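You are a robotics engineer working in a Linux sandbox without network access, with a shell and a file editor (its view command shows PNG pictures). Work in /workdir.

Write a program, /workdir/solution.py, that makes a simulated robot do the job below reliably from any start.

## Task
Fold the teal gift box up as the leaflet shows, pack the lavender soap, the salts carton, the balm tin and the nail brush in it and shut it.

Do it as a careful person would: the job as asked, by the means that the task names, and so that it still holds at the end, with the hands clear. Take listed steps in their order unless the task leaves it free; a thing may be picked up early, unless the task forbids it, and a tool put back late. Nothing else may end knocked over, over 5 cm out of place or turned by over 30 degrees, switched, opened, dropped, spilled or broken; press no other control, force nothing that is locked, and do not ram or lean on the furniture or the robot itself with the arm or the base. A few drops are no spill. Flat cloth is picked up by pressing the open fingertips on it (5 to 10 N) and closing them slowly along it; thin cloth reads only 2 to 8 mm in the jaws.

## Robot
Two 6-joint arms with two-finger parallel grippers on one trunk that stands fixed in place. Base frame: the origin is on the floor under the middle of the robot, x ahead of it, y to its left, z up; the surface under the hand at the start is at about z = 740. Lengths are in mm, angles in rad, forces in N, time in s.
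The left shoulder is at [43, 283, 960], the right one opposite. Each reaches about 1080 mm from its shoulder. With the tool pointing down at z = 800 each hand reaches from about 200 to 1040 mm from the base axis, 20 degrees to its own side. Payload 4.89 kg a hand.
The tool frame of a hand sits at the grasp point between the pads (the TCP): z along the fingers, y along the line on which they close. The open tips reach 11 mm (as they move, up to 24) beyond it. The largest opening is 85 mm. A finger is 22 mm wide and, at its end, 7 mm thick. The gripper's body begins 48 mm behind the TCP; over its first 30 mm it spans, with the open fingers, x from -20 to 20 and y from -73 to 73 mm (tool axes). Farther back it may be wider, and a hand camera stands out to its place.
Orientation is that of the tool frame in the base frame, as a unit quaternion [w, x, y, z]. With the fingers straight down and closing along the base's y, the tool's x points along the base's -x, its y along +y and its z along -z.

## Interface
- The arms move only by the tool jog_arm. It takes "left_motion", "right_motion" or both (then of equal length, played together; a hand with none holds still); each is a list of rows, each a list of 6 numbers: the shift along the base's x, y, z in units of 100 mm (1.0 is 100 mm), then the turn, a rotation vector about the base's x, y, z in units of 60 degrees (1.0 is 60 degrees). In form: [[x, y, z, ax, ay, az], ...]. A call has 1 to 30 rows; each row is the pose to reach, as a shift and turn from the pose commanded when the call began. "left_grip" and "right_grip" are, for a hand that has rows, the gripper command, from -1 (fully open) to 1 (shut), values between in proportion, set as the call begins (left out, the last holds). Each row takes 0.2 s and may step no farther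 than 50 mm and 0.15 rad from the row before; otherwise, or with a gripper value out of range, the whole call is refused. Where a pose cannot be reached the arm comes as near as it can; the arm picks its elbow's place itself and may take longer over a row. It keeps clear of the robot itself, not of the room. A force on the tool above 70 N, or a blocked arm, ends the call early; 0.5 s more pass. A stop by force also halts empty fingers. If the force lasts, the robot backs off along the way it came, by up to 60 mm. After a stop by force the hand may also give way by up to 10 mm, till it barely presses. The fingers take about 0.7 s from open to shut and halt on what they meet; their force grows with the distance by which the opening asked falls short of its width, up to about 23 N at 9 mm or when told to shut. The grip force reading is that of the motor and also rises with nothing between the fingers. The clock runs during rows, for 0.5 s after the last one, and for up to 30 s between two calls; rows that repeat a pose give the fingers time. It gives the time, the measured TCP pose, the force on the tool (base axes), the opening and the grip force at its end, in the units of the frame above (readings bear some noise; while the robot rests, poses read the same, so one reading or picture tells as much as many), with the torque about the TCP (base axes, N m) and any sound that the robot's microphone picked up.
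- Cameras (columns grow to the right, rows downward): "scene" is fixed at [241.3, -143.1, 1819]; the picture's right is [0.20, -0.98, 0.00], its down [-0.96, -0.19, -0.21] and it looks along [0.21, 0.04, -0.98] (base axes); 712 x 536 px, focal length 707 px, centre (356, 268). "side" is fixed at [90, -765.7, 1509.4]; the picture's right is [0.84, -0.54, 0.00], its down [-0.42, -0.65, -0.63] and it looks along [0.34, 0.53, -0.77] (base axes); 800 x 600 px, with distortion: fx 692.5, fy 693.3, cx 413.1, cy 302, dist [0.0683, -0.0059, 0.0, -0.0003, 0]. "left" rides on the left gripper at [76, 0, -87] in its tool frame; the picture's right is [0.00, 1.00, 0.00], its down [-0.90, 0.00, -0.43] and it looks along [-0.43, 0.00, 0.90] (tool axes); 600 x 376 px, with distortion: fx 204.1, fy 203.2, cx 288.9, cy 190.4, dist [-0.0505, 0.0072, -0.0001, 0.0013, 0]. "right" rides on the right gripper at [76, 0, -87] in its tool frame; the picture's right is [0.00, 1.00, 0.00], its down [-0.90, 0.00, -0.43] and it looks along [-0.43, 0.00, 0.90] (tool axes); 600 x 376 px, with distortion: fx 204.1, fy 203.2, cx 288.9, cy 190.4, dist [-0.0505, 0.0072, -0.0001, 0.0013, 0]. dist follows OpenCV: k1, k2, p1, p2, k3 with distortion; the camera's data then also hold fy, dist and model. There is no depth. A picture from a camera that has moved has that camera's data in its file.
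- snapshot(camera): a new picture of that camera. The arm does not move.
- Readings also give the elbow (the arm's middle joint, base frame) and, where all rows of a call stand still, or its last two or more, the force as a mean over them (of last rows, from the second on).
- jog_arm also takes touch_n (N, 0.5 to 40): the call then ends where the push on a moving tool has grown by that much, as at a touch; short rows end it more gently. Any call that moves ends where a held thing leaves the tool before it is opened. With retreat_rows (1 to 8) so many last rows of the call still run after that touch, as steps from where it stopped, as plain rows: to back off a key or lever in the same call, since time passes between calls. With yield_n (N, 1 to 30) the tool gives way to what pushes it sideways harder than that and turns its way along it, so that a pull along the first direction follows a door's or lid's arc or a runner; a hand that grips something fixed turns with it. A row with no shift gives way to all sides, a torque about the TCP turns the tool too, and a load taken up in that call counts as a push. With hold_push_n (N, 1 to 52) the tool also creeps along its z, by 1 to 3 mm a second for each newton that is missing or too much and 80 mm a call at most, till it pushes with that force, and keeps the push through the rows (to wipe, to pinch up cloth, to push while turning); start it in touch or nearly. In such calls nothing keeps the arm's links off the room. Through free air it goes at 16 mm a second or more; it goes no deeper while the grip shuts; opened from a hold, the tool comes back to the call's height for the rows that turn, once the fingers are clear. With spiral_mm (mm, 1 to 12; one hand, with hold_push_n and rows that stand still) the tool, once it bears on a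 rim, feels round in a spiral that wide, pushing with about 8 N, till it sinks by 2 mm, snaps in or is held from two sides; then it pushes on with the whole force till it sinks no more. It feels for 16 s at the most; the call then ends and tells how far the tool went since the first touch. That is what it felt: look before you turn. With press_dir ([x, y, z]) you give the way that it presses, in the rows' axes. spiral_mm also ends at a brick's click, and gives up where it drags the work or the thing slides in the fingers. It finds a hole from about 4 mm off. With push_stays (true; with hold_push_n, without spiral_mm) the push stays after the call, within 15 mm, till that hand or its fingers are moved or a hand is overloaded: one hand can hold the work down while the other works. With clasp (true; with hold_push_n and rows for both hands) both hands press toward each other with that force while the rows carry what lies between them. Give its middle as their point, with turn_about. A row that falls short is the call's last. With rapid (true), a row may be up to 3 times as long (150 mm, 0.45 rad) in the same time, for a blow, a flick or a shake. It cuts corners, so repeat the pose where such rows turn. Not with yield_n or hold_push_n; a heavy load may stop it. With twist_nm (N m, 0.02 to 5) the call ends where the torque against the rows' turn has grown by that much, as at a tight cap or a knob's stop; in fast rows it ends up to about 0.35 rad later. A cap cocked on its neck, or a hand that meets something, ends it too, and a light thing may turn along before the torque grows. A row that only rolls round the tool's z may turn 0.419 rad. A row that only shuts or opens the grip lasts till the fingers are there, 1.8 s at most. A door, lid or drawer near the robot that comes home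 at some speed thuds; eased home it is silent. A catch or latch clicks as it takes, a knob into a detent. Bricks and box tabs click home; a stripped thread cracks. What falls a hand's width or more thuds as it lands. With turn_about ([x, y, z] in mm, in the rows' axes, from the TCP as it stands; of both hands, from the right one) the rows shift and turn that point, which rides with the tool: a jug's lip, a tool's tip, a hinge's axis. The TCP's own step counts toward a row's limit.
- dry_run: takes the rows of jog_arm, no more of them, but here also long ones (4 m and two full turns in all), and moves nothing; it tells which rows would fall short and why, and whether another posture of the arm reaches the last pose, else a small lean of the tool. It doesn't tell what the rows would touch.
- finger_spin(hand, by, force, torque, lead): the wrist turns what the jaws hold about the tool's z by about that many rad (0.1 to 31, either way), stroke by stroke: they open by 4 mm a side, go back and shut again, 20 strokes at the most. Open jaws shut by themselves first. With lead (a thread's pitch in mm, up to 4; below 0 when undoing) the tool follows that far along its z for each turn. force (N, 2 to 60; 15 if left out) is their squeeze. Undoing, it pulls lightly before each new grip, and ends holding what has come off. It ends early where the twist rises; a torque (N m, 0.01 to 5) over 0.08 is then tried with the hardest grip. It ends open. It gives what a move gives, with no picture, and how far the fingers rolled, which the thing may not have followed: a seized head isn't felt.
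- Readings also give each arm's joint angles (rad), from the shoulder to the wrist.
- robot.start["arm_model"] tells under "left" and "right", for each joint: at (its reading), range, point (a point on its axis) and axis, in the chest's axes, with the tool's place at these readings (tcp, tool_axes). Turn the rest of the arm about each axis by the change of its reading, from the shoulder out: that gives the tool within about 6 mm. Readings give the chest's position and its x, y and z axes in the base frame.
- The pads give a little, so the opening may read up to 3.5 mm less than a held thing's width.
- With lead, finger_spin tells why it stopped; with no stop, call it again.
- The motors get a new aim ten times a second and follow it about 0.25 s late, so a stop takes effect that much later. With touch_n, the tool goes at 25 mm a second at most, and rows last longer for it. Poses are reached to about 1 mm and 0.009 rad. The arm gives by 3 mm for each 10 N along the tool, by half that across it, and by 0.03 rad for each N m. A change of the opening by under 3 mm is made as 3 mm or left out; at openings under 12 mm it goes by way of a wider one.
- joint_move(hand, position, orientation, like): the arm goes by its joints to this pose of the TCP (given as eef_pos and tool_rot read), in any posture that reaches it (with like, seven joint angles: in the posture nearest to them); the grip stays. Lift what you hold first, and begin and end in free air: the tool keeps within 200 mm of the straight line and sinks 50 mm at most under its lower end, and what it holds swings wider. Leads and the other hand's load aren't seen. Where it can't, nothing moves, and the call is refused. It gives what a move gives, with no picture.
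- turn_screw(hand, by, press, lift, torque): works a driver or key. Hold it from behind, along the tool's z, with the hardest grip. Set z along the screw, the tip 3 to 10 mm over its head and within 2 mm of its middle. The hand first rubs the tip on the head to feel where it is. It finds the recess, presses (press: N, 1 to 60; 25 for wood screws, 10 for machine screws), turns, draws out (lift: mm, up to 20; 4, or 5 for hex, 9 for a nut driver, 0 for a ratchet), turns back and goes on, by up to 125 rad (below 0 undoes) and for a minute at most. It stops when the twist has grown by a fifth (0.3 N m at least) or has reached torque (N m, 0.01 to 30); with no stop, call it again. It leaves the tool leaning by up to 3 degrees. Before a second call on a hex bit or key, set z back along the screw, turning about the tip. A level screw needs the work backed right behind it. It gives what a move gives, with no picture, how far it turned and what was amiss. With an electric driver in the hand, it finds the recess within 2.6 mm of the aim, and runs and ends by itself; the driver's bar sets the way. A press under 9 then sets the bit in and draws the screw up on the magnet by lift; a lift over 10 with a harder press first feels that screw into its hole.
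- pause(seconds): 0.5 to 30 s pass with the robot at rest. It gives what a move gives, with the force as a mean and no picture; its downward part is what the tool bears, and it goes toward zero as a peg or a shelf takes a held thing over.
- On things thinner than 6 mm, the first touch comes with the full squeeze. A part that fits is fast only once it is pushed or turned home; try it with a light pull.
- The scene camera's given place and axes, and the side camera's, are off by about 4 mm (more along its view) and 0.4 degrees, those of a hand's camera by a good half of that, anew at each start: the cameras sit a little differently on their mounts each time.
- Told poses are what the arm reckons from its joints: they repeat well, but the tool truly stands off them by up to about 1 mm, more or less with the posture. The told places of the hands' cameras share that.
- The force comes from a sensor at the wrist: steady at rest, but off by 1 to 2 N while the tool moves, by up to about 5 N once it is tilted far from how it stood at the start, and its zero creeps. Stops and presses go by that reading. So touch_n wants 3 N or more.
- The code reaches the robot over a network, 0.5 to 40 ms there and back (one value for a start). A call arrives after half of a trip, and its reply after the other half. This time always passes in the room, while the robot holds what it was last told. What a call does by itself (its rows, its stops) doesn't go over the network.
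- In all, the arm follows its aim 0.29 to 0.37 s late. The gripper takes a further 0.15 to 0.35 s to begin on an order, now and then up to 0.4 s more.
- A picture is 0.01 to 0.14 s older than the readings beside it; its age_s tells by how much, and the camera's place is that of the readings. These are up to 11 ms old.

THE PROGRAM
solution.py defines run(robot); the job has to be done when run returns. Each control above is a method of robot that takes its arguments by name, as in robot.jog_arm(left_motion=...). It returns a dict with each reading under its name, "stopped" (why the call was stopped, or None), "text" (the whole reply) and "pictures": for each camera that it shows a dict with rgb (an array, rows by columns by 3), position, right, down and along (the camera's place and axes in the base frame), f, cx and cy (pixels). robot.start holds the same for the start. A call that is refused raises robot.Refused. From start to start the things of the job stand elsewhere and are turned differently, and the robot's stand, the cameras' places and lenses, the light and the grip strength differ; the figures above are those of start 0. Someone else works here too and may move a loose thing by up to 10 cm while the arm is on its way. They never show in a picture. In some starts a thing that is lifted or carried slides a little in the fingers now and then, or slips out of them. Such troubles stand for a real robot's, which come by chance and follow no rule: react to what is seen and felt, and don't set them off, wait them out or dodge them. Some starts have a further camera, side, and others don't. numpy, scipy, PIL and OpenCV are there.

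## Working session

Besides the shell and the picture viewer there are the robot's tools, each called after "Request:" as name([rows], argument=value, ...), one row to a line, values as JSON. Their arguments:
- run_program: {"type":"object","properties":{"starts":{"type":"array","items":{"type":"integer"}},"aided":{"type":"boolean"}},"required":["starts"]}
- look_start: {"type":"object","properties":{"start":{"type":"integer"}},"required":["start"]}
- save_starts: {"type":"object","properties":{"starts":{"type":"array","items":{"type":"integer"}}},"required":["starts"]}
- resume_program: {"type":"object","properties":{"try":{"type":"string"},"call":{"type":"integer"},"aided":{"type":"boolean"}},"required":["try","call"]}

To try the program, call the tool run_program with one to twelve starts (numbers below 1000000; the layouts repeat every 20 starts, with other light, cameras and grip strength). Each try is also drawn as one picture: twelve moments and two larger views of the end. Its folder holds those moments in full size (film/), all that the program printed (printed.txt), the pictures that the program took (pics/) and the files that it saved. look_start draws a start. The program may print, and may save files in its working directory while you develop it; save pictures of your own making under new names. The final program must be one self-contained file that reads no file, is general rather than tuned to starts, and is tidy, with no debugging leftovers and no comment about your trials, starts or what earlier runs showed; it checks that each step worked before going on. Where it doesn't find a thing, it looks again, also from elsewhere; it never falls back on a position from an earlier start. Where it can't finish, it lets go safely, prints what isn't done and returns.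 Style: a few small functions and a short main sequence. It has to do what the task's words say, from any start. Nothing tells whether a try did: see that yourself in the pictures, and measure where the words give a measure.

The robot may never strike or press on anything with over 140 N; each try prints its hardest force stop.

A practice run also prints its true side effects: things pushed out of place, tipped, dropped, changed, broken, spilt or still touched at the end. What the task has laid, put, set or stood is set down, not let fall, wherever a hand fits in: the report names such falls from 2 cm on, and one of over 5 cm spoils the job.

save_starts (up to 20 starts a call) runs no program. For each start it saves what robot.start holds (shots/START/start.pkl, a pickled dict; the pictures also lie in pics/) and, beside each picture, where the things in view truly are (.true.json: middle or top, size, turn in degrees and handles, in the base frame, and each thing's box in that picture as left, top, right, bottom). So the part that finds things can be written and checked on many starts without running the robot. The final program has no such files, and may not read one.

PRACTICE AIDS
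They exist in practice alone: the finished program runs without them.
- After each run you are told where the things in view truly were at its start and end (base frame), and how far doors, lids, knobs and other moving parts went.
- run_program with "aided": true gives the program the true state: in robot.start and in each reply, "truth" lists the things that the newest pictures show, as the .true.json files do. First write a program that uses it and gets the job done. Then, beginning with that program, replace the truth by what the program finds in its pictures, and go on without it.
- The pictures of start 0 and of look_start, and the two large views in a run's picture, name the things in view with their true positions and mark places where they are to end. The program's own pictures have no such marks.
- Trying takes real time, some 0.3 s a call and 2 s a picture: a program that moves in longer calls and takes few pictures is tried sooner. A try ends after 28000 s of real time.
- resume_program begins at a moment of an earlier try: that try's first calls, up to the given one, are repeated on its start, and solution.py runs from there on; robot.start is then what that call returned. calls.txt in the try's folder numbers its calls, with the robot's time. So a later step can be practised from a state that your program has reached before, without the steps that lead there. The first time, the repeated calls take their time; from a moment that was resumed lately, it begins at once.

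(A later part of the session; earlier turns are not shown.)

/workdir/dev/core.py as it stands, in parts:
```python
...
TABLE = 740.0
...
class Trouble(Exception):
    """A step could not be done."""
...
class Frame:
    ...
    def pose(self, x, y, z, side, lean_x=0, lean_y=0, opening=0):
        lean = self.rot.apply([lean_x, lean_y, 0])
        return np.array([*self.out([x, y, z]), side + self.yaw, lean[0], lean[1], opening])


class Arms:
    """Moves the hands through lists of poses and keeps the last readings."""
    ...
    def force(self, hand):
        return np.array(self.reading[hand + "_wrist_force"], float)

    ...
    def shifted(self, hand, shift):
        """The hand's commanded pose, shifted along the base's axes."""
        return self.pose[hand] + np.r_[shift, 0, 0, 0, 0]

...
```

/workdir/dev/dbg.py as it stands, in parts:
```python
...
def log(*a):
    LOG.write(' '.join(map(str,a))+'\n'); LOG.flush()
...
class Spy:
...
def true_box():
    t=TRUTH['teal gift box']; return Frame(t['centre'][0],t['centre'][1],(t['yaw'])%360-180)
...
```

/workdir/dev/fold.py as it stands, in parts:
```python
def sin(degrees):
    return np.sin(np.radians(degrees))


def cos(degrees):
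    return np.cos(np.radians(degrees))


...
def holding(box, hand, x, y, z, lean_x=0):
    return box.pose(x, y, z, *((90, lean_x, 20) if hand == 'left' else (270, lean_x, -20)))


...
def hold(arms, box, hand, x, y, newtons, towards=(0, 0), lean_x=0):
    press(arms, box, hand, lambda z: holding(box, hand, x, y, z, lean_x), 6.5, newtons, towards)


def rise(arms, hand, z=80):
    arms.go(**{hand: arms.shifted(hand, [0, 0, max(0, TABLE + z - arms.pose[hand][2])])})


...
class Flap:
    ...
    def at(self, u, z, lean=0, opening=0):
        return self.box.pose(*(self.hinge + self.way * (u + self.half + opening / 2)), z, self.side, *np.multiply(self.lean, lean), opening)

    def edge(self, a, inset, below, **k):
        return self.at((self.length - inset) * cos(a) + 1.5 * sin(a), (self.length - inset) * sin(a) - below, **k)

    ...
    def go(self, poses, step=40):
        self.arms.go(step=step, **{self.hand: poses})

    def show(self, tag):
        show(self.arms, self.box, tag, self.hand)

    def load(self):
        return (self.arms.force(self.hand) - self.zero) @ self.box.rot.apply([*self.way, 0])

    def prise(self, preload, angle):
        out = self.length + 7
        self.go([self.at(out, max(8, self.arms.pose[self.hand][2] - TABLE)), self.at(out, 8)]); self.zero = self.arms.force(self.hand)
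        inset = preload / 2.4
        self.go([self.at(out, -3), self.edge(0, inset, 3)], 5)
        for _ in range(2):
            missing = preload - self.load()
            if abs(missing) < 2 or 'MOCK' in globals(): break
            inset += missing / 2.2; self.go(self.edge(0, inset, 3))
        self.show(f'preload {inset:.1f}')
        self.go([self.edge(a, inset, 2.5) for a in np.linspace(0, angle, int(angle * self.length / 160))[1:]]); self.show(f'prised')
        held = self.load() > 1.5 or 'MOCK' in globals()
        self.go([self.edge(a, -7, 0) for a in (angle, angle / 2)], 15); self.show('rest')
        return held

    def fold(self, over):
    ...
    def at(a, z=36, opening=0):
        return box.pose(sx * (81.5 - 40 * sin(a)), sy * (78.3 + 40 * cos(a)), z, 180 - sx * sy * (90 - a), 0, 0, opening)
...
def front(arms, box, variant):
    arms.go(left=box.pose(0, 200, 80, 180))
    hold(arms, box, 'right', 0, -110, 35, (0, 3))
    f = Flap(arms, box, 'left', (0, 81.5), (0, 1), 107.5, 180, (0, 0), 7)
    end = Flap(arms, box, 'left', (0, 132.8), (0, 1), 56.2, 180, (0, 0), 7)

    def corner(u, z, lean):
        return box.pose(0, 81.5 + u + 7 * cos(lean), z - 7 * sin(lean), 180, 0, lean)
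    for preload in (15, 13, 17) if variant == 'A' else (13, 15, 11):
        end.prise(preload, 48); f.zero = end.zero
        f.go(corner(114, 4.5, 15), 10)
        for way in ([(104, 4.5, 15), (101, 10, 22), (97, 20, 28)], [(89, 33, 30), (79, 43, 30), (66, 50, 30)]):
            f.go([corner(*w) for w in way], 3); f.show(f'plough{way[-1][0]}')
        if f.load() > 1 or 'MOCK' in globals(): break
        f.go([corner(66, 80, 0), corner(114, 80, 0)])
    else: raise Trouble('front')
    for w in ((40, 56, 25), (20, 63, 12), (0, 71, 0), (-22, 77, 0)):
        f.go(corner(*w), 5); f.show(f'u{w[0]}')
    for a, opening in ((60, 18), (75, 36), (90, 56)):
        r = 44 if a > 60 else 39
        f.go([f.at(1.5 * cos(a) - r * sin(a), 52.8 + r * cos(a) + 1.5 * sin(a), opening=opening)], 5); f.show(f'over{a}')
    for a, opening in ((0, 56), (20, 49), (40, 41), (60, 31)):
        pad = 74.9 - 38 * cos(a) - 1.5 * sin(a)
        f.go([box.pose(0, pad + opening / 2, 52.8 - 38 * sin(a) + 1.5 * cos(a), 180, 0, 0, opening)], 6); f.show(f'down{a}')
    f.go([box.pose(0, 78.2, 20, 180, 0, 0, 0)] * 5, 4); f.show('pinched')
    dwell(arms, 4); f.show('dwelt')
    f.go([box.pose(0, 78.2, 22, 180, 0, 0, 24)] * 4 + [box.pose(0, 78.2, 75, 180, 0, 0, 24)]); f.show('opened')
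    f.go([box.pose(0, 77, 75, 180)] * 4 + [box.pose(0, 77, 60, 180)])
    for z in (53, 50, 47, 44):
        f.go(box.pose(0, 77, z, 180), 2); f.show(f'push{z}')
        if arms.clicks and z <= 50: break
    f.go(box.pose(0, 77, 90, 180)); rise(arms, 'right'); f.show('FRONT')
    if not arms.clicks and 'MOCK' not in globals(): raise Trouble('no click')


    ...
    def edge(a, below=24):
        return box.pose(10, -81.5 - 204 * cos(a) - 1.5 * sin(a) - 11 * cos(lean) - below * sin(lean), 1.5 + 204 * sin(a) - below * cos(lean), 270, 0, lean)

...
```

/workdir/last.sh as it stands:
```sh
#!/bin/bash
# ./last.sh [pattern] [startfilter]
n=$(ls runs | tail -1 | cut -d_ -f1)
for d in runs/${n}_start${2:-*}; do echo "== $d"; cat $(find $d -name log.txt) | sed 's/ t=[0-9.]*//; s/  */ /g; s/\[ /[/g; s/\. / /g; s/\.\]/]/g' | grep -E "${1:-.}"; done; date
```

```bash
cd /workdir
cat > dev/e8.py <<'E'
def lift(f, preload, angle, bend, tag):
    arms = f.arms; out = f.length + 7
    f.go([f.at(out, max(8, arms.pose['left'][2] - TABLE)), f.at(out, 8)]); f.zero = arms.force('left')
    inset = preload / 2.4
    f.go([f.at(out, -1.5), f.edge(0, inset, 1.5)], 5)
    for _ in range(2):
        missing = preload - f.load()
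        if abs(missing) < 1 or 'MOCK' in globals(): break
        inset += missing / 2.2; f.go(f.edge(0, inset, 1.5))
    f.show(f'{tag} preload {inset:.1f}')
    for lo in range(0, angle, 15):
        f.go([f.edge(a, inset + bend * a / angle, 1.5) for a in np.linspace(lo, lo + 15, 11)[1:]]); f.show(f'a{lo + 15}')
    held = f.load() > 1.2
    f.go([f.edge(a, -9, 0) for a in (angle, angle * .7, angle * .4)], 15); f.show('rest')
    return held


def run(robot):
    arms = Arms(Spy(robot)); box = true_box()
    P = {458: (3.5, 4, 0), 392: (3.5, 6, 0), 447: (3.5, 8, 0), 413: (3.5, 10, 0), 434: (5, 6, 0), 404: (5, 8, -2), 526: (5, 4, 2), 406: (7, 6, 0)}[int(box.origin[0])]
    log(P)
    arms.go(left=arms.shifted('left', [0, 0, 1075 - arms.pose['left'][2]]), right=arms.shifted('right', [0, 0, 1075 - arms.pose['right'][2]]))
    arms.go(left=box.pose(0, 200, 250, 180), right=holding(box, 'right', 0, -35, 250))
    hold(arms, box, 'right', 0, -35, 35, (0, 3))
    f = Flap(arms, box, 'left', (0, 81.5), (0, 1), 107.5, 180, (0, 0), 7)
    lift(f, 11, 30, P[0], 'one')
    for _ in range(2):
        if lift(f, P[1], 60, P[2], 'two'): break
    f.go([f.at(122, 55, opening=50)] * 3 + [f.at(115, 24, opening=50)], 20)
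    f.go([f.edge(a, 3, 13, opening=50) for a in (22, 28, 35, 42, 50, 58)], 10); f.show('58')
    f.go([f.edge(a, 3, 13, opening=50) for a in (66, 74, 82, 90)], 10); f.show('90')
    rise(arms, 'right'); rise(arms, 'left', 150)
E
cat dev/core.py dev/dbg.py dev/fold.py dev/e8.py > solution.py; WARN=20 python3 dev/mock.py 0,1,4,7,8,14,18,19
```

```text
--- start 0 edge 305 calls 28 time 54.4
--- start 1 edge 205 calls 28 time 54.4
--- start 4 edge 255 calls 28 time 55.2
--- start 7 edge 255 calls 28 time 54.8
--- start 8 edge 305 calls 28 time 54.6
--- start 14 edge 255 calls 28 time 55.4
--- start 18 edge 355 calls 28 time 54.6
--- start 19 edge 255 calls 28 time 54.4
```

Request:
run_program(starts=[0,1,4,7,8,14,18,19], aided=true)

```text
start 0: the program ran to its end; ended at 67 s after 35 calls; force stops 0; side effects: none; picture: runs/016_start0/film.png
truly, at the start (base frame, mm): teal gift box middle [458.0, -221.0, 741.0], turned 164.0 degrees; lavender soap middle [563.0, 76.0, 750.0], turned 14.0 degrees; teal gift box inside top [458.0, -222.0, 743.0], turned 164.0 degrees; salts carton middle [561.0, 228.0, 750.0], turned -148.0 degrees; balm tin middle [410.0, 77.0, 749.0], turned 114.0 degrees; nail brush middle [436.0, 153.0, 750.0], turned -154.0 degrees; gift box leaflet middle [756.0, 49.0, 873.0], turned -86.0 degrees; boat leaflet middle [751.0, -440.0, 873.0], turned 90.0 degrees; teal gift box left side middle [561.0, -250.0, 741.0], turned to -0.0 degrees (shut 90.0, open 0.0); teal gift box left back ear middle [531.0, -353.0, 741.0], turned to 0.0 degrees (shut 90.0, open 0.0); teal gift box left front ear middle [591.0, -147.0, 741.0], turned to -0.0 degrees (shut 90.0, open 0.0); teal gift box back wall middle [428.0,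 -324.0, 741.0], turned to -0.0 degrees (shut 90.0, open 0.0); teal gift box left lid wing middle [492.0, -452.0, 741.0], turned to 0.0 degrees (shut 90.0, open 0.0); teal gift box inner wall middle [504.0, -62.0, 741.0], turned to -0.0 degrees (shut 90.0, open 0.0); teal gift box front wall middle [488.0, -117.0, 741.0], turned to -0.0 degrees (shut 90.0, open 0.0); teal gift box wall top middle [496.0, -90.0, 741.0], turned to -0.0 degrees (shut 90.0, open 0.0)
truly, at the end (base frame, mm): teal gift box middle [458.0, -220.0, 742.0], turned 164.0 degrees; lavender soap middle [563.0, 76.0, 750.0], turned 14.0 degrees; teal gift box inside top [457.0, -222.0, 743.0], turned 164.0 degrees; salts carton middle [561.0, 228.0, 750.0], turned -148.0 degrees; balm tin middle [410.0, 77.0, 749.0], turned 114.0 degrees; nail brush middle [436.0, 153.0, 750.0], turned -154.0 degrees; teal gift box back wall middle [428.0, -324.0, 741.0], turned to -0.0 degrees (shut 90.0, open 0.0); teal gift box right side middle [355.0, -191.0, 742.0], turned to 0.0 degrees (shut 90.0, open 0.0); teal gift box left side middle [561.0, -250.0, 742.0], turned to 0.0 degrees (shut 90.0, open 0.0); teal gift box right back ear middle [325.0, -293.0, 742.0], turned to 0.0 degrees (shut 90.0, open 0.0); teal gift box left back ear middle [531.0, -353.0, 742.0], turned to 0.0 degrees (shut 90.0, open 0.0); teal gift box front wall middle [487.0, -117.0, 742.0], turned to 0.0 degrees (shut 90.0, open 0.0); teal gift box wall top middle [495.0, -90.0, 742.0], turned to 7.9 degrees (shut 90.0, open 0.0); teal gift box inner wall middle [503.0, -63.0, 747.0], turned to 1.3 degrees (shut 90.0, open 0.0); teal gift box lid middle [400.0, -422.0, 741.0], turned to 0.0 degrees (shut 90.0, open 0.0); teal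 gift box right front ear middle [385.0, -88.0, 742.0], turned to 0.0 degrees (shut 90.0, open 0.0)
truly, parts that move: teal gift box left side turns from 90 (shut) to 0 (open) degrees: -0 at the start, -0 to -0 on the way, 0 at the end; teal gift box left back ear turns from 90 (shut) to 0 (open) degrees: 0 at the start, 0 to 0 on the way, 0 at the end; teal gift box left front ear turns from 90 (shut) to 0 (open) degrees: -0 at the start, -0 to -0 on the way, 0 at the end; teal gift box back wall turns from 90 (shut) to 0 (open) degrees: -0 at the start, -0 to -0 on the way, -0 at the end; teal gift box left lid wing turns from 90 (shut) to 0 (open) degrees: 0 at the start, 0 to 0 on the way, 0 at the end; teal gift box inner wall turns from 90 (shut) to 0 (open) degrees: -0 at the start, -1.4 to 14.6 on the way, 1.3 at the end; teal gift box front wall turns from 90 (shut) to 0 (open) degrees: -0 at the start, -0 to 9.5 on the way, 0 at the end; teal gift box wall top turns from 90 (shut) to 0 (open) degrees: -0 at the start, -0 to 23.6 on the way, 7.9 at the end

start 1: the program ran to its end; ended at 64 s after 34 calls; force stops 0; side effects: none; picture: runs/016_start1/film.png
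truly, at the start (base frame, mm): teal gift box middle [392.0, -102.0, 741.0], turned 175.0 degrees; lavender soap middle [420.0, 197.0, 750.0], turned -19.0 degrees; teal gift box inside top [392.0, -104.0, 743.0], turned 175.0 degrees; salts carton middle [447.0, 331.0, 750.0], turned 118.0 degrees; balm tin middle [329.0, 225.0, 749.0], turned -59.0 degrees; nail brush middle [370.0, 320.0, 750.0], turned 85.0 degrees; gift box leaflet middle [637.0, 158.0, 873.0], turned -86.0 degrees; teal gift box left front ear middle [509.0, -4.0, 741.0], turned to -0.0 degrees (shut 90.0, open 0.0); teal gift box left side middle [499.0, -111.0, 741.0], turned to -0.0 degrees (shut 90.0, open 0.0); teal gift box front wall middle [402.0, 5.0, 741.0], turned to -0.0 degrees (shut 90.0, open 0.0); teal gift box wall top middle [405.0, 34.0, 741.0], turned to -0.0 degrees (shut 90.0, open 0.0); teal gift box inner wall middle [407.0, 62.0, 741.0], turned to -0.0 degrees (shut 90.0, open 0.0); teal gift box left back ear middle [489.0, -218.0, 741.0], turned to 0.0 degrees (shut 90.0, open 0.0); boat leaflet middle [651.0, -340.0, 873.0], turned 90.0 degrees; teal gift box back wall middle [383.0, -209.0, 741.0], turned to -0.0 degrees (shut 90.0, open 0.0); teal gift box right front ear middle [296.0, 15.0, 741.0], turned to -0.0 degrees (shut 90.0, open 0.0)
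truly, at the end (base frame, mm): teal gift box middle [391.0, -102.0, 742.0], turned 175.0 degrees; lavender soap middle [420.0, 197.0, 750.0], turned -19.0 degrees; teal gift box inside top [391.0, -104.0, 743.0], turned 175.0 degrees; salts carton middle [447.0, 331.0, 750.0], turned 118.0 degrees; balm tin middle [329.0, 225.0, 749.0], turned -59.0 degrees; nail brush middle [370.0, 320.0, 750.0], turned 85.0 degrees; teal gift box back wall middle [382.0, -209.0, 742.0], turned to -0.0 degrees (shut 90.0, open 0.0); teal gift box right side middle [285.0, -92.0, 742.0], turned to 0.0 degrees (shut 90.0, open 0.0); teal gift box left side middle [498.0, -112.0, 742.0], turned to 0.0 degrees (shut 90.0, open 0.0); teal gift box right back ear middle [275.0, -198.0, 742.0], turned to 0.0 degrees (shut 90.0, open 0.0); teal gift box left back ear middle [488.0, -218.0, 742.0], turned to 0.0 degrees (shut 90.0, open 0.0); teal gift box front wall middle [401.0, 5.0, 742.0], turned to 0.1 degrees (shut 90.0, open 0.0); teal gift box wall top middle [404.0, 34.0, 742.0], turned to 8.0 degrees (shut 90.0, open 0.0); teal gift box inner wall middle [406.0, 62.0, 747.0], turned to 1.1 degrees (shut 90.0, open 0.0); teal gift box lid middle [372.0, -310.0, 741.0], turned to 0.0 degrees (shut 90.0, open 0.0); teal gift box right front ear middle [295.0, 15.0, 742.0], turned to 0.0 degrees (shut 90.0, open 0.0)
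truly, parts that move: teal gift box left front ear turns from 90 (shut) to 0 (open) degrees: -0 at the start, -0 to -0 on the way, 0 at the end; teal gift box left side turns from 90 (shut) to 0 (open) degrees: -0 at the start, -0 to -0 on the way, 0 at the end; teal gift box front wall turns from 90 (shut) to 0 (open) degrees: -0 at the start, -0 to 8.7 on the way, 0.1 at the end; teal gift box wall top turns from 90 (shut) to 0 (open) degrees: -0 at the start, -0 to 24.5 on the way, 8 at the end; teal gift box inner wall turns from 90 (shut) to 0 (open) degrees: -0 at the start, -1.4 to 14.4 on the way, 1.1 at the end; teal gift box left back ear turns from 90 (shut) to 0 (open) degrees: 0 at the start, 0 to 0 on the way, 0 at the end; teal gift box back wall turns from 90 (shut) to 0 (open) degrees: -0 at the start, -0 to -0 on the way, -0 at the end; teal gift box right front ear turns from 90 (shut) to 0 (open) degrees: -0 at the start, -0 to -0 on the way, 0 at the end

start 4: the program ran to its end; ended at 64 s after 33 calls; force stops 0; side effects: none; picture: runs/016_start4/film.png
truly, at the start (base frame, mm): teal gift box middle [447.0, -225.0, 741.0], turned -174.0 degrees; lavender soap middle [494.0, 271.0, 750.0], turned -120.0 degrees; teal gift box inside top [448.0, -227.0, 743.0], turned -174.0 degrees; salts carton middle [388.0, 111.0, 750.0], turned 76.0 degrees; balm tin middle [500.0, 126.0, 749.0], turned -60.0 degrees; nail brush middle [454.0, 192.0, 750.0], turned 8.0 degrees; gift box leaflet middle [699.0, 0.0, 873.0], turned -90.0 degrees; teal gift box left front ear middle [542.0, -107.0, 741.0], turned to -0.0 degrees (shut 90.0, open 0.0); teal gift box left side middle [554.0, -214.0, 741.0], turned to -0.0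 degrees (shut 90.0, open 0.0); teal gift box front wall middle [436.0, -118.0, 741.0], turned to -0.0 degrees (shut 90.0, open 0.0); teal gift box wall top middle [433.0, -90.0, 741.0], turned to -0.0 degrees (shut 90.0, open 0.0); teal gift box inner wall middle [430.0, -61.0, 741.0], turned to -0.0 degrees (shut 90.0, open 0.0); teal gift box left back ear middle [565.0, -320.0, 741.0], turned to 0.0 degrees (shut 90.0, open 0.0); teal gift box back wall middle [459.0, -332.0, 741.0], turned to -0.0 degrees (shut 90.0, open 0.0); boat leaflet middle [701.0, -440.0, 873.0], turned 90.0 degrees; teal gift box right front ear middle [330.0, -130.0, 741.0], turned to -0.0 degrees (shut 90.0, open 0.0)
truly, at the end (base frame, mm): teal gift box middle [455.0, -307.0, 742.0], turned -174.0 degrees; lavender soap middle [494.0, 271.0, 750.0], turned -120.0 degrees; teal gift box inside top [455.0, -308.0, 743.0], turned -174.0 degrees; salts carton middle [388.0, 111.0, 750.0], turned 76.0 degrees; balm tin middle [500.0, 126.0, 749.0], turned -60.0 degrees; nail brush middle [454.0, 192.0, 750.0], turned 8.0 degrees; teal gift box front wall middle [445.0, -205.0, 758.0], turned to 39.0 degrees (shut 90.0, open 0.0); teal gift box wall top middle [442.0, -183.0, 776.0], turned to 7.2 degrees (shut 90.0, open 0.0); teal gift box inner wall middle [440.0, -164.0, 797.0], turned to 1.2 degrees (shut 90.0, open 0.0); teal gift box right side middle [348.0, -317.0, 742.0], turned to 0.0 degrees (shut 90.0, open 0.0); teal gift box left side middle [561.0, -296.0, 742.0], turned to 0.0 degrees (shut 90.0, open 0.0); teal gift box right front ear middle [337.0, -210.0, 742.0], turned to 0.1 degrees (shut 90.0, open 0.0); teal gift box left front ear middle [550.0, -189.0, 742.0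], turned to 0.3 degrees (shut 90.0, open 0.0); teal gift box back wall middle [465.0, -413.0, 742.0], turned to -0.0 degrees (shut 90.0, open 0.0); teal gift box right back ear middle [359.0, -424.0, 742.0], turned to 0.4 degrees (shut 90.0, open 0.0); teal gift box left back ear middle [572.0, -402.0, 742.0], turned to 0.4 degrees (shut 90.0, open 0.0)
truly, parts that move: teal gift box left front ear turns from 90 (shut) to 0 (open) degrees: -0 at the start, -0 to 0.3 on the way, 0.3 at the end; teal gift box left side turns from 90 (shut) to 0 (open) degrees: -0 at the start, -0 to -0 on the way, 0 at the end; teal gift box front wall turns from 90 (shut) to 0 (open) degrees: -0 at the start, -0 to 83.2 on the way, 39 at the end; teal gift box wall top turns from 90 (shut) to 0 (open) degrees: -0 at the start, -0 to 22.1 on the way, 7.2 at the end; teal gift box inner wall turns from 90 (shut) to 0 (open) degrees: -0 at the start, -1.5 to 14.5 on the way, 1.2 at the end; teal gift box left back ear turns from 90 (shut) to 0 (open) degrees: 0 at the start, 0 to 0.4 on the way, 0.4 at the end; teal gift box back wall turns from 90 (shut) to 0 (open) degrees: -0 at the start, -0 to -0 on the way, -0 at the end; teal gift box right front ear turns from 90 (shut) to 0 (open) degrees: -0 at the start, -0 to 0.1 on the way, 0.1 at the end

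start 7: the program ran to its end; ended at 48 s after 24 calls; force stops 0; side effects: none; picture: runs/016_start7/film.png
truly, at the start (base frame, mm): teal gift box middle [413.0, -136.0, 741.0], turned 160.0 degrees; lavender soap middle [539.0, 167.0, 750.0], turned -66.0 degrees; teal gift box inside top [413.0, -137.0, 743.0], turned 160.0 degrees; salts carton middle [402.0, 297.0, 750.0], turned 46.0 degrees; balm tin middle [336.0, 150.0, 749.0], turned 70.0 degrees; nail brush middle [322.0, 352.0, 750.0], turned 101.0 degrees; teal gift box left front ear middle [550.0, -71.0, 741.0], turned to -0.0 degrees (shut 90.0, open 0.0); gift box leaflet middle [705.0, 125.0, 873.0], turned -92.0 degrees; teal gift box left side middle [514.0, -172.0, 741.0], turned to -0.0 degrees (shut 90.0, open 0.0); teal gift box wall top middle [459.0, -8.0, 741.0], turned to -0.0 degrees (shut 90.0, open 0.0); teal gift box front wall middle [449.0, -35.0, 741.0], turned to -0.0 degrees (shut 90.0, open 0.0); teal gift box inner wall middle [469.0, 19.0, 741.0], turned to -0.0 degrees (shut 90.0, open 0.0); boat leaflet middle [701.0, -340.0, 873.0], turned 90.0 degrees; teal gift box left back ear middle [478.0, -272.0, 741.0], turned to 0.0 degrees (shut 90.0, open 0.0); teal gift box right front ear middle [349.0, 2.0, 741.0], turned to -0.0 degrees (shut 90.0, open 0.0); teal gift box back wall middle [377.0, -237.0, 741.0], turned to -0.0 degrees (shut 90.0, open 0.0)
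truly, at the end (base frame, mm): teal gift box middle [387.0, -205.0, 742.0], turned 160.0 degrees; lavender soap middle [539.0, 167.0, 750.0], turned -66.0 degrees; teal gift box inside top [386.0, -207.0, 743.0], turned 160.0 degrees; salts carton middle [402.0, 297.0, 750.0], turned 46.0 degrees; balm tin middle [336.0, 150.0, 749.0], turned 70.0 degrees; nail brush middle [322.0, 352.0, 750.0], turned 101.0 degrees; teal gift box front wall middle [422.0, -110.0, 758.0], turned to 38.9 degrees (shut 90.0, open 0.0); teal gift box wall top middle [429.0, -89.0, 776.0], turned to 6.0 degrees (shut 90.0, open 0.0); teal gift box inner wall middle [436.0, -70.0, 797.0], turned to 1.2 degrees (shut 90.0, open 0.0); teal gift box right side middle [286.0, -168.0, 742.0], turned to 0.0 degrees (shut 90.0, open 0.0); teal gift box left side middle [487.0, -242.0, 742.0], turned to 0.0 degrees (shut 90.0, open 0.0); teal gift box right front ear middle [323.0, -67.0, 742.0], turned to 0.0 degrees (shut 90.0, open 0.0); teal gift box left front ear middle [524.0, -141.0, 742.0], turned to 0.0 degrees (shut 90.0, open 0.0); teal gift box back wall middle [350.0, -306.0, 742.0], turned to -0.0 degrees (shut 90.0, open 0.0); teal gift box right back ear middle [250.0, -269.0, 742.0], turned to 0.4 degrees (shut 90.0, open 0.0); teal gift box left back ear middle [450.0, -342.0, 742.0], turned to 0.4 degrees (shut 90.0, open 0.0)
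truly, parts that move: teal gift box left front ear turns from 90 (shut) to 0 (open) degrees: -0 at the start, -0 to -0 on the way, 0 at the end; teal gift box left side turns from 90 (shut) to 0 (open) degrees: -0 at the start, -0 to -0 on the way, 0 at the end; teal gift box wall top turns from 90 (shut) to 0 (open) degrees: -0 at the start, -0 to 20.2 on the way, 6 at the end; teal gift box front wall turns from 90 (shut) to 0 (open) degrees: -0 at the start, -0 to 84 on the way, 38.9 at the end; teal gift box inner wall turns from 90 (shut) to 0 (open) degrees: -0 at the start, -1.4 to 14.4 on the way, 1.2 at the end; teal gift box left back ear turns from 90 (shut) to 0 (open) degrees: 0 at the start, 0 to 0.4 on the way, 0.4 at the end; teal gift box right front ear turns from 90 (shut) to 0 (open) degrees: -0 at the start, -0 to -0 on the way, 0 at the end; teal gift box back wall turns from 90 (shut) to 0 (open) degrees: -0 at the start, -0 to -0 on the way, -0 at the end

start 8: the program ran to its end; ended at 66 s after 34 calls; force stops 0; side effects: none; picture: runs/016_start8/film.png
truly, at the start (base frame, mm): teal gift box middle [434.0, -106.0, 741.0], turned 173.0 degrees; lavender soap middle [496.0, 168.0, 750.0], turned -112.0 degrees; teal gift box inside top [434.0, -108.0, 743.0], turned 173.0 degrees; salts carton middle [576.0, 257.0, 750.0], turned -171.0 degrees; balm tin middle [410.0, 164.0, 749.0], turned -111.0 degrees; nail brush middle [418.0, 313.0, 750.0], turned 66.0 degrees; teal gift box left side middle [541.0, -119.0, 741.0], turned to -0.0 degrees (shut 90.0, open 0.0); teal gift box left front ear middle [553.0, -12.0, 741.0], turned to -0.0 degrees (shut 90.0, open 0.0); teal gift box left back ear middle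 [528.0, -225.0, 741.0], turned to 0.0 degrees (shut 90.0, open 0.0); teal gift box front wall middle [447.0, 0.0, 741.0], turned to -0.0 degrees (shut 90.0, open 0.0); teal gift box wall top middle [450.0, 29.0, 741.0], turned to -0.0 degrees (shut 90.0, open 0.0); teal gift box back wall middle [422.0, -213.0, 741.0], turned to -0.0 degrees (shut 90.0, open 0.0); teal gift box inner wall middle [453.0, 57.0, 741.0], turned to -0.0 degrees (shut 90.0, open 0.0); teal gift box right side middle [328.0, -94.0, 741.0], turned to -0.0 degrees (shut 90.0, open 0.0); teal gift box left lid wing middle [506.0, -328.0, 741.0], turned to 0.0 degrees (shut 90.0, open 0.0); gift box leaflet middle [760.0, 129.0, 873.0], turned -93.0 degrees
truly, at the end (base frame, mm): teal gift box middle [434.0, -106.0, 742.0], turned 173.0 degrees; lavender soap middle [460.0, 238.0, 750.0], turned -111.0 degrees; teal gift box inside top [433.0, -108.0, 743.0], turned 173.0 degrees; salts carton middle [576.0, 257.0, 750.0], turned -171.0 degrees; balm tin middle [410.0, 164.0, 749.0], turned -111.0 degrees; nail brush middle [418.0, 313.0, 750.0], turned 66.0 degrees; teal gift box back wall middle [421.0, -213.0, 742.0], turned to -0.0 degrees (shut 90.0, open 0.0); teal gift box right side middle [327.0, -94.0, 742.0], turned to 0.0 degrees (shut 90.0, open 0.0); teal gift box left side middle [540.0, -118.0, 742.0], turned to 0.0 degrees (shut 90.0, open 0.0); teal gift box right back ear middle [315.0, -200.0, 742.0], turned to 0.0 degrees (shut 90.0, open 0.0); teal gift box left back ear middle [528.0, -224.0, 742.0], turned to 0.0 degrees (shut 90.0, open 0.0); teal gift box front wall middle [446.0, 1.0, 742.0], turned to 0.5 degrees (shut 90.0, open 0.0); teal gift box wall top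 middle [449.0, 29.0, 743.0], turned to 9.5 degrees (shut 90.0, open 0.0); teal gift box inner wall middle [452.0, 57.0, 748.0], turned to 1.2 degrees (shut 90.0, open 0.0); teal gift box lid middle [410.0, -314.0, 741.0], turned to 0.0 degrees (shut 90.0, open 0.0); teal gift box left front ear middle [552.0, -11.0, 742.0], turned to 0.0 degrees (shut 90.0, open 0.0)
truly, parts that move: teal gift box left side turns from 90 (shut) to 0 (open) degrees: -0 at the start, -0 to -0 on the way, 0 at the end; teal gift box left front ear turns from 90 (shut) to 0 (open) degrees: -0 at the start, -0 to -0 on the way, 0 at the end; teal gift box left back ear turns from 90 (shut) to 0 (open) degrees: 0 at the start, 0 to 0 on the way, 0 at the end; teal gift box front wall turns from 90 (shut) to 0 (open) degrees: -0 at the start, -0 to 8.1 on the way, 0.5 at the end; teal gift box wall top turns from 90 (shut) to 0 (open) degrees: -0 at the start, -0 to 26.9 on the way, 9.5 at the end; teal gift box back wall turns from 90 (shut) to 0 (open) degrees: -0 at the start, -0 to -0 on the way, -0 at the end; teal gift box inner wall turns from 90 (shut) to 0 (open) degrees: -0 at the start, -1.3 to 14.6 on the way, 1.2 at the end; teal gift box right side turns from 90 (shut) to 0 (open) degrees: -0 at the start, -0 to -0 on the way, 0 at the end

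start 14: the program ran to its end; ended at 64 s after 34 calls; force stops 0; side effects: none; picture: runs/016_start14/film.png
truly, at the start (base frame, mm): teal gift box middle [404.0, -120.0, 741.0], turned -170.0 degrees; lavender soap middle [519.0, 376.0, 750.0], turned 165.0 degrees; teal gift box inside top [404.0, -122.0, 743.0], turned -170.0 degrees; salts carton middle [519.0, 217.0, 750.0], turned 150.0 degrees; balm tin middle [329.0, 146.0, 749.0], turned 128.0 degrees; nail brush middle [412.0, 331.0, 750.0], turned 102.0 degrees; teal gift box left side middle [509.0, -101.0, 741.0], turned to -0.0 degrees (shut 90.0, open 0.0); gift box leaflet middle [701.0, 170.0, 873.0], turned -90.0 degrees; teal gift box left back ear middle [528.0, -207.0, 741.0], turned to 0.0 degrees (shut 90.0, open 0.0); teal gift box left front ear middle [490.0, 4.0, 741.0], turned to -0.0 degrees (shut 90.0, open 0.0); teal gift box back wall middle [423.0, -226.0, 741.0], turned to -0.0 degrees (shut 90.0, open 0.0); teal gift box front wall middle [385.0, -15.0, 741.0], turned to -0.0 degrees (shut 90.0, open 0.0); boat leaflet middle [701.0, -340.0, 873.0], turned 90.0 degrees; teal gift box left lid wing middle [537.0, -312.0, 741.0], turned to 0.0 degrees (shut 90.0, open 0.0); teal gift box wall top middle [380.0, 14.0, 741.0], turned to -0.0 degrees (shut 90.0, open 0.0); teal gift box inner wall middle [375.0, 42.0, 741.0], turned to -0.0 degrees (shut 90.0, open 0.0)
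truly, at the end (base frame, mm): teal gift box middle [403.0, -121.0, 742.0], turned -170.0 degrees; lavender soap middle [519.0, 376.0, 750.0], turned 165.0 degrees; teal gift box inside top [403.0, -122.0, 743.0], turned -170.0 degrees; salts carton middle [519.0, 217.0, 750.0], turned 150.0 degrees; balm tin middle [329.0, 146.0, 749.0], turned 128.0 degrees; nail brush middle [412.0, 331.0, 750.0], turned 102.0 degrees; teal gift box back wall middle [422.0, -226.0, 741.0], turned to -0.0 degrees (shut 90.0, open 0.0); teal gift box right side middle [298.0, -140.0, 742.0], turned to 0.0 degrees (shut 90.0, open 0.0); teal gift box left side middle [509.0, -102.0, 742.0], turned to 0.0 degrees (shut 90.0, open 0.0); teal gift box right back ear middle [317.0, -245.0, 742.0], turned to 0.0 degrees (shut 90.0, open 0.0); teal gift box left back ear middle [527.0, -207.0, 742.0], turned to 0.0 degrees (shut 90.0, open 0.0); teal gift box front wall middle [384.0, -15.0, 742.0], turned to 0.0 degrees (shut 90.0, open 0.0); teal gift box wall top middle [379.0, 13.0, 742.0], turned to 10.4 degrees (shut 90.0, open 0.0); teal gift box inner wall middle [374.0, 41.0, 748.0], turned to 0.9 degrees (shut 90.0, open 0.0); teal gift box lid middle [440.0, -327.0, 741.0], turned to 0.0 degrees (shut 90.0, open 0.0); teal gift box left front ear middle [489.0, 4.0, 742.0], turned to 0.0 degrees (shut 90.0, open 0.0)
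truly, parts that move: teal gift box left side turns from 90 (shut) to 0 (open) degrees: -0 at the start, -0 to -0 on the way, 0 at the end; teal gift box left back ear turns from 90 (shut) to 0 (open) degrees: 0 at the start, 0 to 0 on the way, 0 at the end; teal gift box left front ear turns from 90 (shut) to 0 (open) degrees: -0 at the start, -0 to -0 on the way, 0 at the end; teal gift box back wall turns from 90 (shut) to 0 (open) degrees: -0 at the start, -0 to -0 on the way, -0 at the end; teal gift box front wall turns from 90 (shut) to 0 (open) degrees: -0 at the start, -0 to 5.5 on the way, 0 at the end; teal gift box left lid wing turns from 90 (shut) to 0 (open) degrees: 0 at the start, 0 to 0 on the way, 0 at the end; teal gift box wall top turns from 90 (shut) to 0 (open) degrees: -0 at the start, -0 to 29.2 on the way, 10.4 at the end; teal gift box inner wall turns from 90 (shut) to 0 (open) degrees: -0 at the start, -1.2 to 14.8 on the way, 0.9 at the end

start 18: the program ran to its end; ended at 65 s after 33 calls; force stops 0; side effects: none; picture: runs/016_start18/film.png
truly, at the start (base frame, mm): teal gift box middle [526.0, -126.0, 741.0], turned 174.0 degrees; lavender soap middle [650.0, 294.0, 750.0], turned 175.0 degrees; teal gift box inside top [526.0, -128.0, 743.0], turned 174.0 degrees; salts carton middle [641.0, 148.0, 750.0], turned 62.0 degrees; balm tin middle [658.0, 66.0, 749.0], turned -179.0 degrees; nail brush middle [534.0, 141.0, 750.0], turned 47.0 degrees; teal gift box back wall middle [515.0, -233.0, 741.0], turned to -0.0 degrees (shut 90.0, open 0.0); teal gift box left side middle [633.0, -138.0, 741.0], turned to -0.0 degrees (shut 90.0, open 0.0); teal gift box left back ear middle [621.0,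 -244.0, 741.0], turned to 0.0 degrees (shut 90.0, open 0.0); teal gift box right side middle [420.0, -115.0, 741.0], turned to -0.0 degrees (shut 90.0, open 0.0); teal gift box right back ear middle [409.0, -221.0, 741.0], turned to 0.0 degrees (shut 90.0, open 0.0); teal gift box front wall middle [538.0, -20.0, 741.0], turned to -0.0 degrees (shut 90.0, open 0.0); teal gift box lid middle [504.0, -334.0, 741.0], turned to 0.0 degrees (shut 90.0, open 0.0); teal gift box left front ear middle [644.0, -31.0, 741.0], turned to -0.0 degrees (shut 90.0, open 0.0); teal gift box wall top middle [541.0, 9.0, 741.0], turned to -0.0 degrees (shut 90.0, open 0.0); teal gift box right front ear middle [431.0, -8.0, 741.0], turned to -0.0 degrees (shut 90.0, open 0.0)
truly, at the end (base frame, mm): teal gift box middle [526.0, -126.0, 742.0], turned 174.0 degrees; lavender soap middle [650.0, 294.0, 750.0], turned 175.0 degrees; teal gift box inside top [526.0, -128.0, 743.0], turned 174.0 degrees; salts carton middle [641.0, 148.0, 750.0], turned 62.0 degrees; balm tin middle [658.0, 66.0, 749.0], turned -179.0 degrees; nail brush middle [534.0, 141.0, 750.0], turned 47.0 degrees; teal gift box back wall middle [515.0, -233.0, 742.0], turned to -0.0 degrees (shut 90.0, open 0.0); teal gift box right side middle [419.0, -115.0, 742.0], turned to 0.0 degrees (shut 90.0, open 0.0); teal gift box left side middle [633.0, -137.0, 742.0], turned to 0.0 degrees (shut 90.0, open 0.0); teal gift box right back ear middle [409.0, -222.0, 742.0], turned to 0.0 degrees (shut 90.0, open 0.0); teal gift box left back ear middle [621.0, -243.0, 742.0], turned to 0.0 degrees (shut 90.0, open 0.0); teal gift box inner wall middle [543.0, 37.0, 749.0], turned to 1.3 degrees (shut 90.0, open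 0.0); teal gift box wall top middle [540.0, 9.0, 743.0], turned to 10.7 degrees (shut 90.0, open 0.0); teal gift box front wall middle [537.0, -20.0, 742.0], turned to 0.8 degrees (shut 90.0, open 0.0); teal gift box lid middle [504.0, -334.0, 741.0], turned to 0.0 degrees (shut 90.0, open 0.0); teal gift box right front ear middle [431.0, -8.0, 742.0], turned to 0.0 degrees (shut 90.0, open 0.0)
truly, parts that move: teal gift box back wall turns from 90 (shut) to 0 (open) degrees: -0 at the start, -0 to -0 on the way, -0 at the end; teal gift box left side turns from 90 (shut) to 0 (open) degrees: -0 at the start, -0 to -0 on the way, 0 at the end; teal gift box left back ear turns from 90 (shut) to 0 (open) degrees: 0 at the start, 0 to 0 on the way, 0 at the end; teal gift box right side turns from 90 (shut) to 0 (open) degrees: -0 at the start, -0 to -0 on the way, 0 at the end; teal gift box right back ear turns from 90 (shut) to 0 (open) degrees: 0 at the start, 0 to 0 on the way, 0 at the end; teal gift box front wall turns from 90 (shut) to 0 (open) degrees: -0 at the start, -0 to 6.4 on the way, 0.8 at the end; teal gift box lid turns from 90 (shut) to 0 (open) degrees: 0 at the start, 0 to 0 on the way, 0 at the end; teal gift box left front ear turns from 90 (shut) to 0 (open) degrees: -0 at the start, -0 to -0 on the way, 0 at the end

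start 19: the program ran to its end; ended at 63 s after 34 calls; force stops 0; side effects: none; picture: runs/016_start19/film.png
truly, at the start (base frame, mm): teal gift box middle [406.0, -95.0, 741.0], turned 163.0 degrees; lavender soap middle [480.0, 154.0, 750.0], turned -76.0 degrees; teal gift box inside top [406.0, -96.0, 743.0], turned 163.0 degrees; salts carton middle [496.0, 351.0, 750.0], turned 80.0 degrees; balm tin middle [376.0, 219.0, 749.0], turned 82.0 degrees; nail brush middle [388.0, 320.0, 750.0], turned -154.0 degrees; teal gift box left front ear middle [539.0, -22.0, 741.0], turned to -0.0 degrees (shut 90.0, open 0.0); teal gift box left side middle [509.0, -125.0, 741.0], turned to -0.0 degrees (shut 90.0, open 0.0); gift box leaflet middle [699.0, 100.0, 873.0], turned -90.0 degrees; teal gift box front wall middle [437.0, 8.0, 741.0], turned to -0.0 degrees (shut 90.0, open 0.0); teal gift box wall top middle [445.0, 36.0, 741.0], turned to -0.0 degrees (shut 90.0, open 0.0); teal gift box left back ear middle [478.0, -227.0, 741.0], turned to 0.0 degrees (shut 90.0, open 0.0); teal gift box inner wall middle [453.0, 63.0, 741.0], turned to -0.0 degrees (shut 90.0, open 0.0); teal gift box back wall middle [376.0, -197.0, 741.0], turned to -0.0 degrees (shut 90.0, open 0.0); boat leaflet middle [701.0, -340.0, 873.0], turned 90.0 degrees; teal gift box right front ear middle [334.0, 39.0, 741.0], turned to -0.0 degrees (shut 90.0, open 0.0)
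truly, at the end (base frame, mm): teal gift box middle [406.0, -95.0, 742.0], turned 163.0 degrees; lavender soap middle [480.0, 154.0, 750.0], turned -76.0 degrees; teal gift box inside top [405.0, -96.0, 743.0], turned 163.0 degrees; salts carton middle [496.0, 351.0, 750.0], turned 80.0 degrees; balm tin middle [376.0, 219.0, 749.0], turned 82.0 degrees; nail brush middle [388.0, 320.0, 750.0], turned -154.0 degrees; teal gift box back wall middle [375.0, -198.0, 741.0], turned to -0.0 degrees (shut 90.0, open 0.0); teal gift box right side middle [303.0, -64.0, 742.0], turned to 0.0 degrees (shut 90.0, open 0.0); teal gift box left side middle [508.0, -125.0, 742.0], turned to 0.0 degrees (shut 90.0, open 0.0); teal gift box right back ear middle [273.0, -167.0, 742.0], turned to 0.0 degrees (shut 90.0, open 0.0); teal gift box left back ear middle [478.0, -227.0, 742.0], turned to 0.0 degrees (shut 90.0, open 0.0); teal gift box inner wall middle [452.0, 62.0, 750.0], turned to 3.1 degrees (shut 90.0, open 0.0); teal gift box front wall middle [436.0, 8.0, 742.0], turned to 0.3 degrees (shut 90.0, open 0.0); teal gift box wall top middle [444.0, 36.0, 743.0], turned to 13.0 degrees (shut 90.0, open 0.0); teal gift box lid middle [346.0, -295.0, 741.0], turned to 0.0 degrees (shut 90.0, open 0.0); teal gift box left front ear middle [539.0, -22.0, 742.0], turned to 0.0 degrees (shut 90.0, open 0.0)
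truly, parts that move: teal gift box left front ear turns from 90 (shut) to 0 (open) degrees: -0 at the start, -0 to -0 on the way, 0 at the end; teal gift box left side turns from 90 (shut) to 0 (open) degrees: -0 at the start, -0 to -0 on the way, 0 at the end; teal gift box front wall turns from 90 (shut) to 0 (open) degrees: -0 at the start, -0 to 4.1 on the way, 0.3 at the end; teal gift box wall top turns from 90 (shut) to 0 (open) degrees: -0 at the start, -0 to 33.1 on the way, 13 at the end; teal gift box left back ear turns from 90 (shut) to 0 (open) degrees: 0 at the start, 0 to 0 on the way, 0 at the end; teal gift box inner wall turns from 90 (shut) to 0 (open) degrees: -0 at the start, -0 to 15.2 on the way, 3.1 at the end; teal gift box back wall turns from 90 (shut) to 0 (open) degrees: -0 at the start, -0 to -0 on the way, -0 at the end; teal gift box right front ear turns from 90 (shut) to 0 (open) degrees: -0 at the start, -0 to -0 on the way, 0 at the end
```

```bash
cd /workdir && ./last.sh | grep -v held | sed 's/#[0-9]* l:-\?[01],//' | tr '\n' ' ' | sed 's/== /\n/g'
```

```text
runs/016_start0 (3.5, 4, 0) [one preload 6.0] 194,-0 F-1,11,4 [a15] 189,25 F0,10,2 iw=11 top=11 fw=3 [a30] 177,48 F0,6,3 iw=15 top=24 fw=10 [rest] 202,24 F0,0,0 iw=-1 top=5 fw=0 [two preload -2.2] 200,-1 F-1,3,3 [a15] 195,27 F0,0,0 iw=1 top=8 [a30] 183,53 F0,0,0 [a45] 167,76 F0,0,0 [a60] 144,94 F0,0,0 [rest] 195,47 F0,-1,1 [two preload -4.4] 201,-1 F1,1,3 [a15] 197,28 F-1,0,0 [a30] 186,55 F0,-1,0 [a45] 169,78 F-1,0,0 [a60] 146,95 F-1,0,0 [rest] 196,48 F0,-1,1 [58] 171,76 F0,0,0 w50 [90] 115,92 F0,0,1 w50 
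runs/016_start1 (3.5, 6, 0) [one preload 6.6] 193,-0 F-1,12,4 [a15] 188,24 F0,10,1 iw=11 top=11 fw=3 [a30] 176,47 F0,7,3 iw=14 top=24 fw=9 [rest] 203,25 F0,0,0 iw=-1 top=5 fw=0 [two preload -0.9] 199,-0 F0,5,3 [a15] 194,26 F0,0,-1 iw=1 top=8 [a30] 184,53 F0,0,-1 [a45] 166,75 F0,0,0 [a60] 144,92 F-1,0,0 [rest] 196,48 F-1,0,0 [two preload -1.5] 200,-0 F-3,7,5 [a15] 194,26 F0,0,-1 [a30] 183,53 F0,0,-1 [a45] 167,75 F-1,0,0 [a60] 144,92 F-1,0,0 [rest] 195,48 F-1,0,0 [58] 170,76 F-1,0,-1 w50 [90] 115,92 F0,0,0 w50 
runs/016_start14 (5, 8, -2) [one preload 7.8] 193,-0 F0,12,6 [a15] 187,23 F1,11,2 iw=11 top=11 fw=2 [a30] 174,46 F0,6,2 iw=15 top=29 fw=6 [rest] 203,25 F0,-1,0 iw=-1 top=8 fw=0 [two preload -0.1] 198,-0 F2,7,3 [a15] 194,27 F0,0,0 iw=1 top=11 [a30] 184,52 F0,0,0 [a45] 167,76 F0,0,0 [a60] 145,94 F0,0,0 [rest] 196,48 F0,0,0 [two preload 0.6] 199,-0 F0,8,4 [a15] 194,26 F-1,0,0 [a30] 183,52 F0,0,0 [a45] 167,75 F0,0,0 [a60] 145,93 F0,0,0 [rest] 196,48 F0,0,0 [58] 171,76 F0,0,0 w50 [90] 116,92 F0,0,0 w50 
runs/016_start18 (5, 4, 2) [one preload 7.4] 193,-0 F-1,11,3 [a15] 188,24 F0,10,2 iw=12 top=12 fw=2 [a30] 174,47 F-1,6,2 iw=15 top=28 fw=6 [rest] 203,25 F0,0,0 iw=-1 top=8 fw=-0 [two preload -2.5] 199,-0 F-2,3,3 [a15] 195,26 F0,-1,0 [a30] 184,53 F0,0,0 [a45] 166,76 F0,0,0 [a60] 145,92 F0,0,0 [rest] 196,48 F0,0,1 [two preload -2.0] 200,-0 F2,3,2 [a15] 195,27 F0,0,0 iw=1 top=11 [a30] 184,53 F0,-1,0 [a45] 167,75 F0,0,0 [a60] 144,92 F0,0,0 [rest] 196,48 F0,0,1 [58] 171,76 F0,0,0 w50 [90] 116,92 F0,0,0 w50 
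runs/016_start19 (7, 6, 0) [one preload 5.6] 194,-0 F-2,12,4 [a15] 188,24 F-1,12,2 iw=14 top=14 [a30] 173,47 F0,4,2 top=33 fw=4 [rest] 203,24 F1,0,0 iw=1 top=11 fw=-0 [two preload -3.0] 201,-1 F0,5,3 [a15] 196,28 F0,0,0 iw=3 top=13 [a30] 185,54 F0,0,0 [a45] 168,77 F1,0,0 [a60] 145,94 F1,1,0 [rest] 195,48 F0,0,0 [two preload -2.2] 199,-1 F0,5,2 [a15] 195,27 F0,0,0 [a30] 184,54 F0,0,0 [a45] 167,77 F0,1,0 [a60] 145,94 F0,1,0 [rest] 195,48 F0,0,0 [58] 170,76 F1,0,-1 w50 [90] 115,92 F0,0,0 w50 
runs/016_start4 (3.5, 8, 0) [one preload 6.4] 193,-1 F3,11,5 [a15] 188,24 F0,10,1 iw=11 top=11 fw=2 [a30] 176,47 F0,6,1 iw=14 top=22 fw=10 [rest] 203,24 F0,0,0 iw=-1 top=4 fw=0 [two preload 5.5] 193,-1 F2,8,4 [a15] 189,25 F1,4,-1 iw=5 top=12 fw=7 [a30] 178,49 F0,1,-1 iw=8 top=16 fw=19 [a45] 162,70 F0,2,-1 fw=33 [a60] 142,87 F0,2,-1 fw=48 [rest] 196,47 F1,0,1 iw=0 top=6 fw=18 [two preload 1.6] 196,-1 F-2,6,4 fw=16 [a15] 191,26 F1,2,0 fw=21 [a30] 181,51 F0,2,0 iw=2 top=8 fw=30 [a45] 164,74 F0,1,0 fw=20 [a60] 143,90 F0,0,0 [rest] 196,47 F0,0,0 [58] 171,75 F1,2,-1 w50 iw=7 top=15 fw=51 [90] 116,91 F0,2,0 w50 fw=83 
runs/016_start7 (3.5, 10, 0) [one preload 6.5] 194,-1 F-1,12,1 [a15] 189,25 F0,11,1 iw=10 top=10 fw=4 [a30] 176,48 F0,8,1 iw=14 top=20 fw=12 [rest] 203,25 F0,1,0 iw=-1 top=3 fw=0 [two preload 6.4] 194,-1 F-1,12,0 [a15] 189,24 F0,6,1 iw=6 top=12 fw=6 [a30] 178,49 F1,4,-1 iw=9 top=16 fw=18 [a45] 161,70 F-1,4,0 fw=33 [a60] 141,87 F0,3,1 fw=48 [rest] 196,48 F1,2,0 iw=0 top=5 fw=18 [58] 171,77 F0,4,2 w51 iw=8 top=14 fw=47 [90] 115,92 F1,3,0 w50 fw=84 
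runs/016_start8 (5, 6, 0) [one preload 5.9] 194,-1 F0,11,4 [a15] 188,25 F1,10,2 iw=11 top=11 fw=3 [a30] 175,48 F0,6,2 iw=15 top=27 fw=8 [rest] 203,24 F0,-1,0 iw=-1 top=7 fw=0 [two preload -0.7] 199,-1 F1,7,4 [a15] 193,26 F0,0,0 iw=1 top=9 [a30] 183,53 F0,0,0 [a45] 166,75 F0,-1,0 [a60] 144,92 F0,0,0 [rest] 196,47 F0,-1,0 [two preload -2.5] 200,-1 F-1,4,3 [a15] 195,27 F0,0,0 [a30] 185,54 F0,0,0 [a45] 167,76 F0,0,0 [a60] 145,94 F0,0,0 [rest] 196,48 F0,-1,0 [58] 170,76 F0,0,0 w50 [90] 115,92 F0,0,0 w50 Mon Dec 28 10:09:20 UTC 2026 
```

```bash
cd /workdir
python3 - <<'E'
s=open('dev/fold.py').read()
s=s.replace('''        self.go([self.edge(a, inset, 2.5) for a in np.linspace(0, angle, int(angle * self.length / 160))[1:]]); self.show(f'prised')
        held = self.load() > 1.5 or 'MOCK' in globals()
''','''        self.inset = inset
        return self.lift(angle, bend, 2.5)

    def lift(self, angle, bend, below):
        way = [self.edge(a, self.inset + bend * a / angle, below) for a in np.linspace(0, angle, int(angle * self.length / 160))[1:]]
        self.go(way + way[-1:] * 3); self.show(f'prised')
        held = self.load() > 1.2 or 'MOCK' in globals()
''').replace("def prise(self, preload, angle):","def prise(self, preload, angle, bend=0):").replace("self.go([self.edge(a, -7, 0) for a in (angle, angle / 2)], 15)","self.go([self.edge(a, -8, 0) for a in (angle, angle * .7, angle * .4)], 15)")
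a=s.index("    end = Flap(arms, box, 'left', (0, 132.8)"); b=s.index("    for a, opening in ((0, 56)")
s=s[:a]+'''    for preload in (12, 13, 11):
        f.prise(preload, 30, 3.5)
        f.go([f.at(114, 8), f.at(114, 0), f.edge(0, f.inset, 0)], 8); f.show('second')
        if f.lift(60, 1.5, 0.5): break
    else: raise Trouble('front')
    f.go([f.at(122, 55, opening=56)] * 3 + [f.at(115, 24, opening=56)], 20)
    f.go([f.edge(a, 3, 13, opening=56) for a in (22, 28, 35, 42, 50, 58)], 10); f.show('58')
    r = 44 if variant == 'A' else 34
    f.go([f.edge(a, 3, 13 + (44 - r) * (a - 58) / 32, opening=56) for a in (66, 74, 82, 90)], 10); f.show('90')
    for aa in ((10, 20, 30), (40, 50, 60), (70, 80, 90)):
        rs = [r + (44 - r) * max(0, a - 60) / 30 for a in aa]
        f.go([f.at(1.5 * cos(a) - q * sin(a), 52.8 + q * cos(a) + 1.5 * sin(a), opening=56) for a, q in zip(aa, rs)], 6); f.show(f'over{aa[-1]}')
'''+s[b:]
s=s.replace("hold(arms, box, 'right', 0, -110, 35, (0, 3))","hold(arms, box, 'right', 0, -38, 35, (0, 3))")
s=s.replace("""    f.go([box.pose(0, 78.2, 20, 180, 0, 0, 0)] * 5, 4); f.show('pinched')
""","""    f.go([box.pose(0, 78.2, 20, 180, 0, 0, 0)] * 5, 4); f.show('pinched')
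    if arms.reading['left_width'] < 5 and 'MOCK' not in globals(): raise Trouble('inner wall')
""")
open('dev/fold.py','w').write(s)
E
cat dev/core.py dev/dbg.py dev/fold.py dev/e7.py > solution.py; WARN=22 python3 dev/mock.py 0,12 | grep -v -E 'boat|gift'
```

```text
--- start 0 edge 305 calls 200 time 436.8
--- start 12 edge 205 calls 208 time 450.8
```

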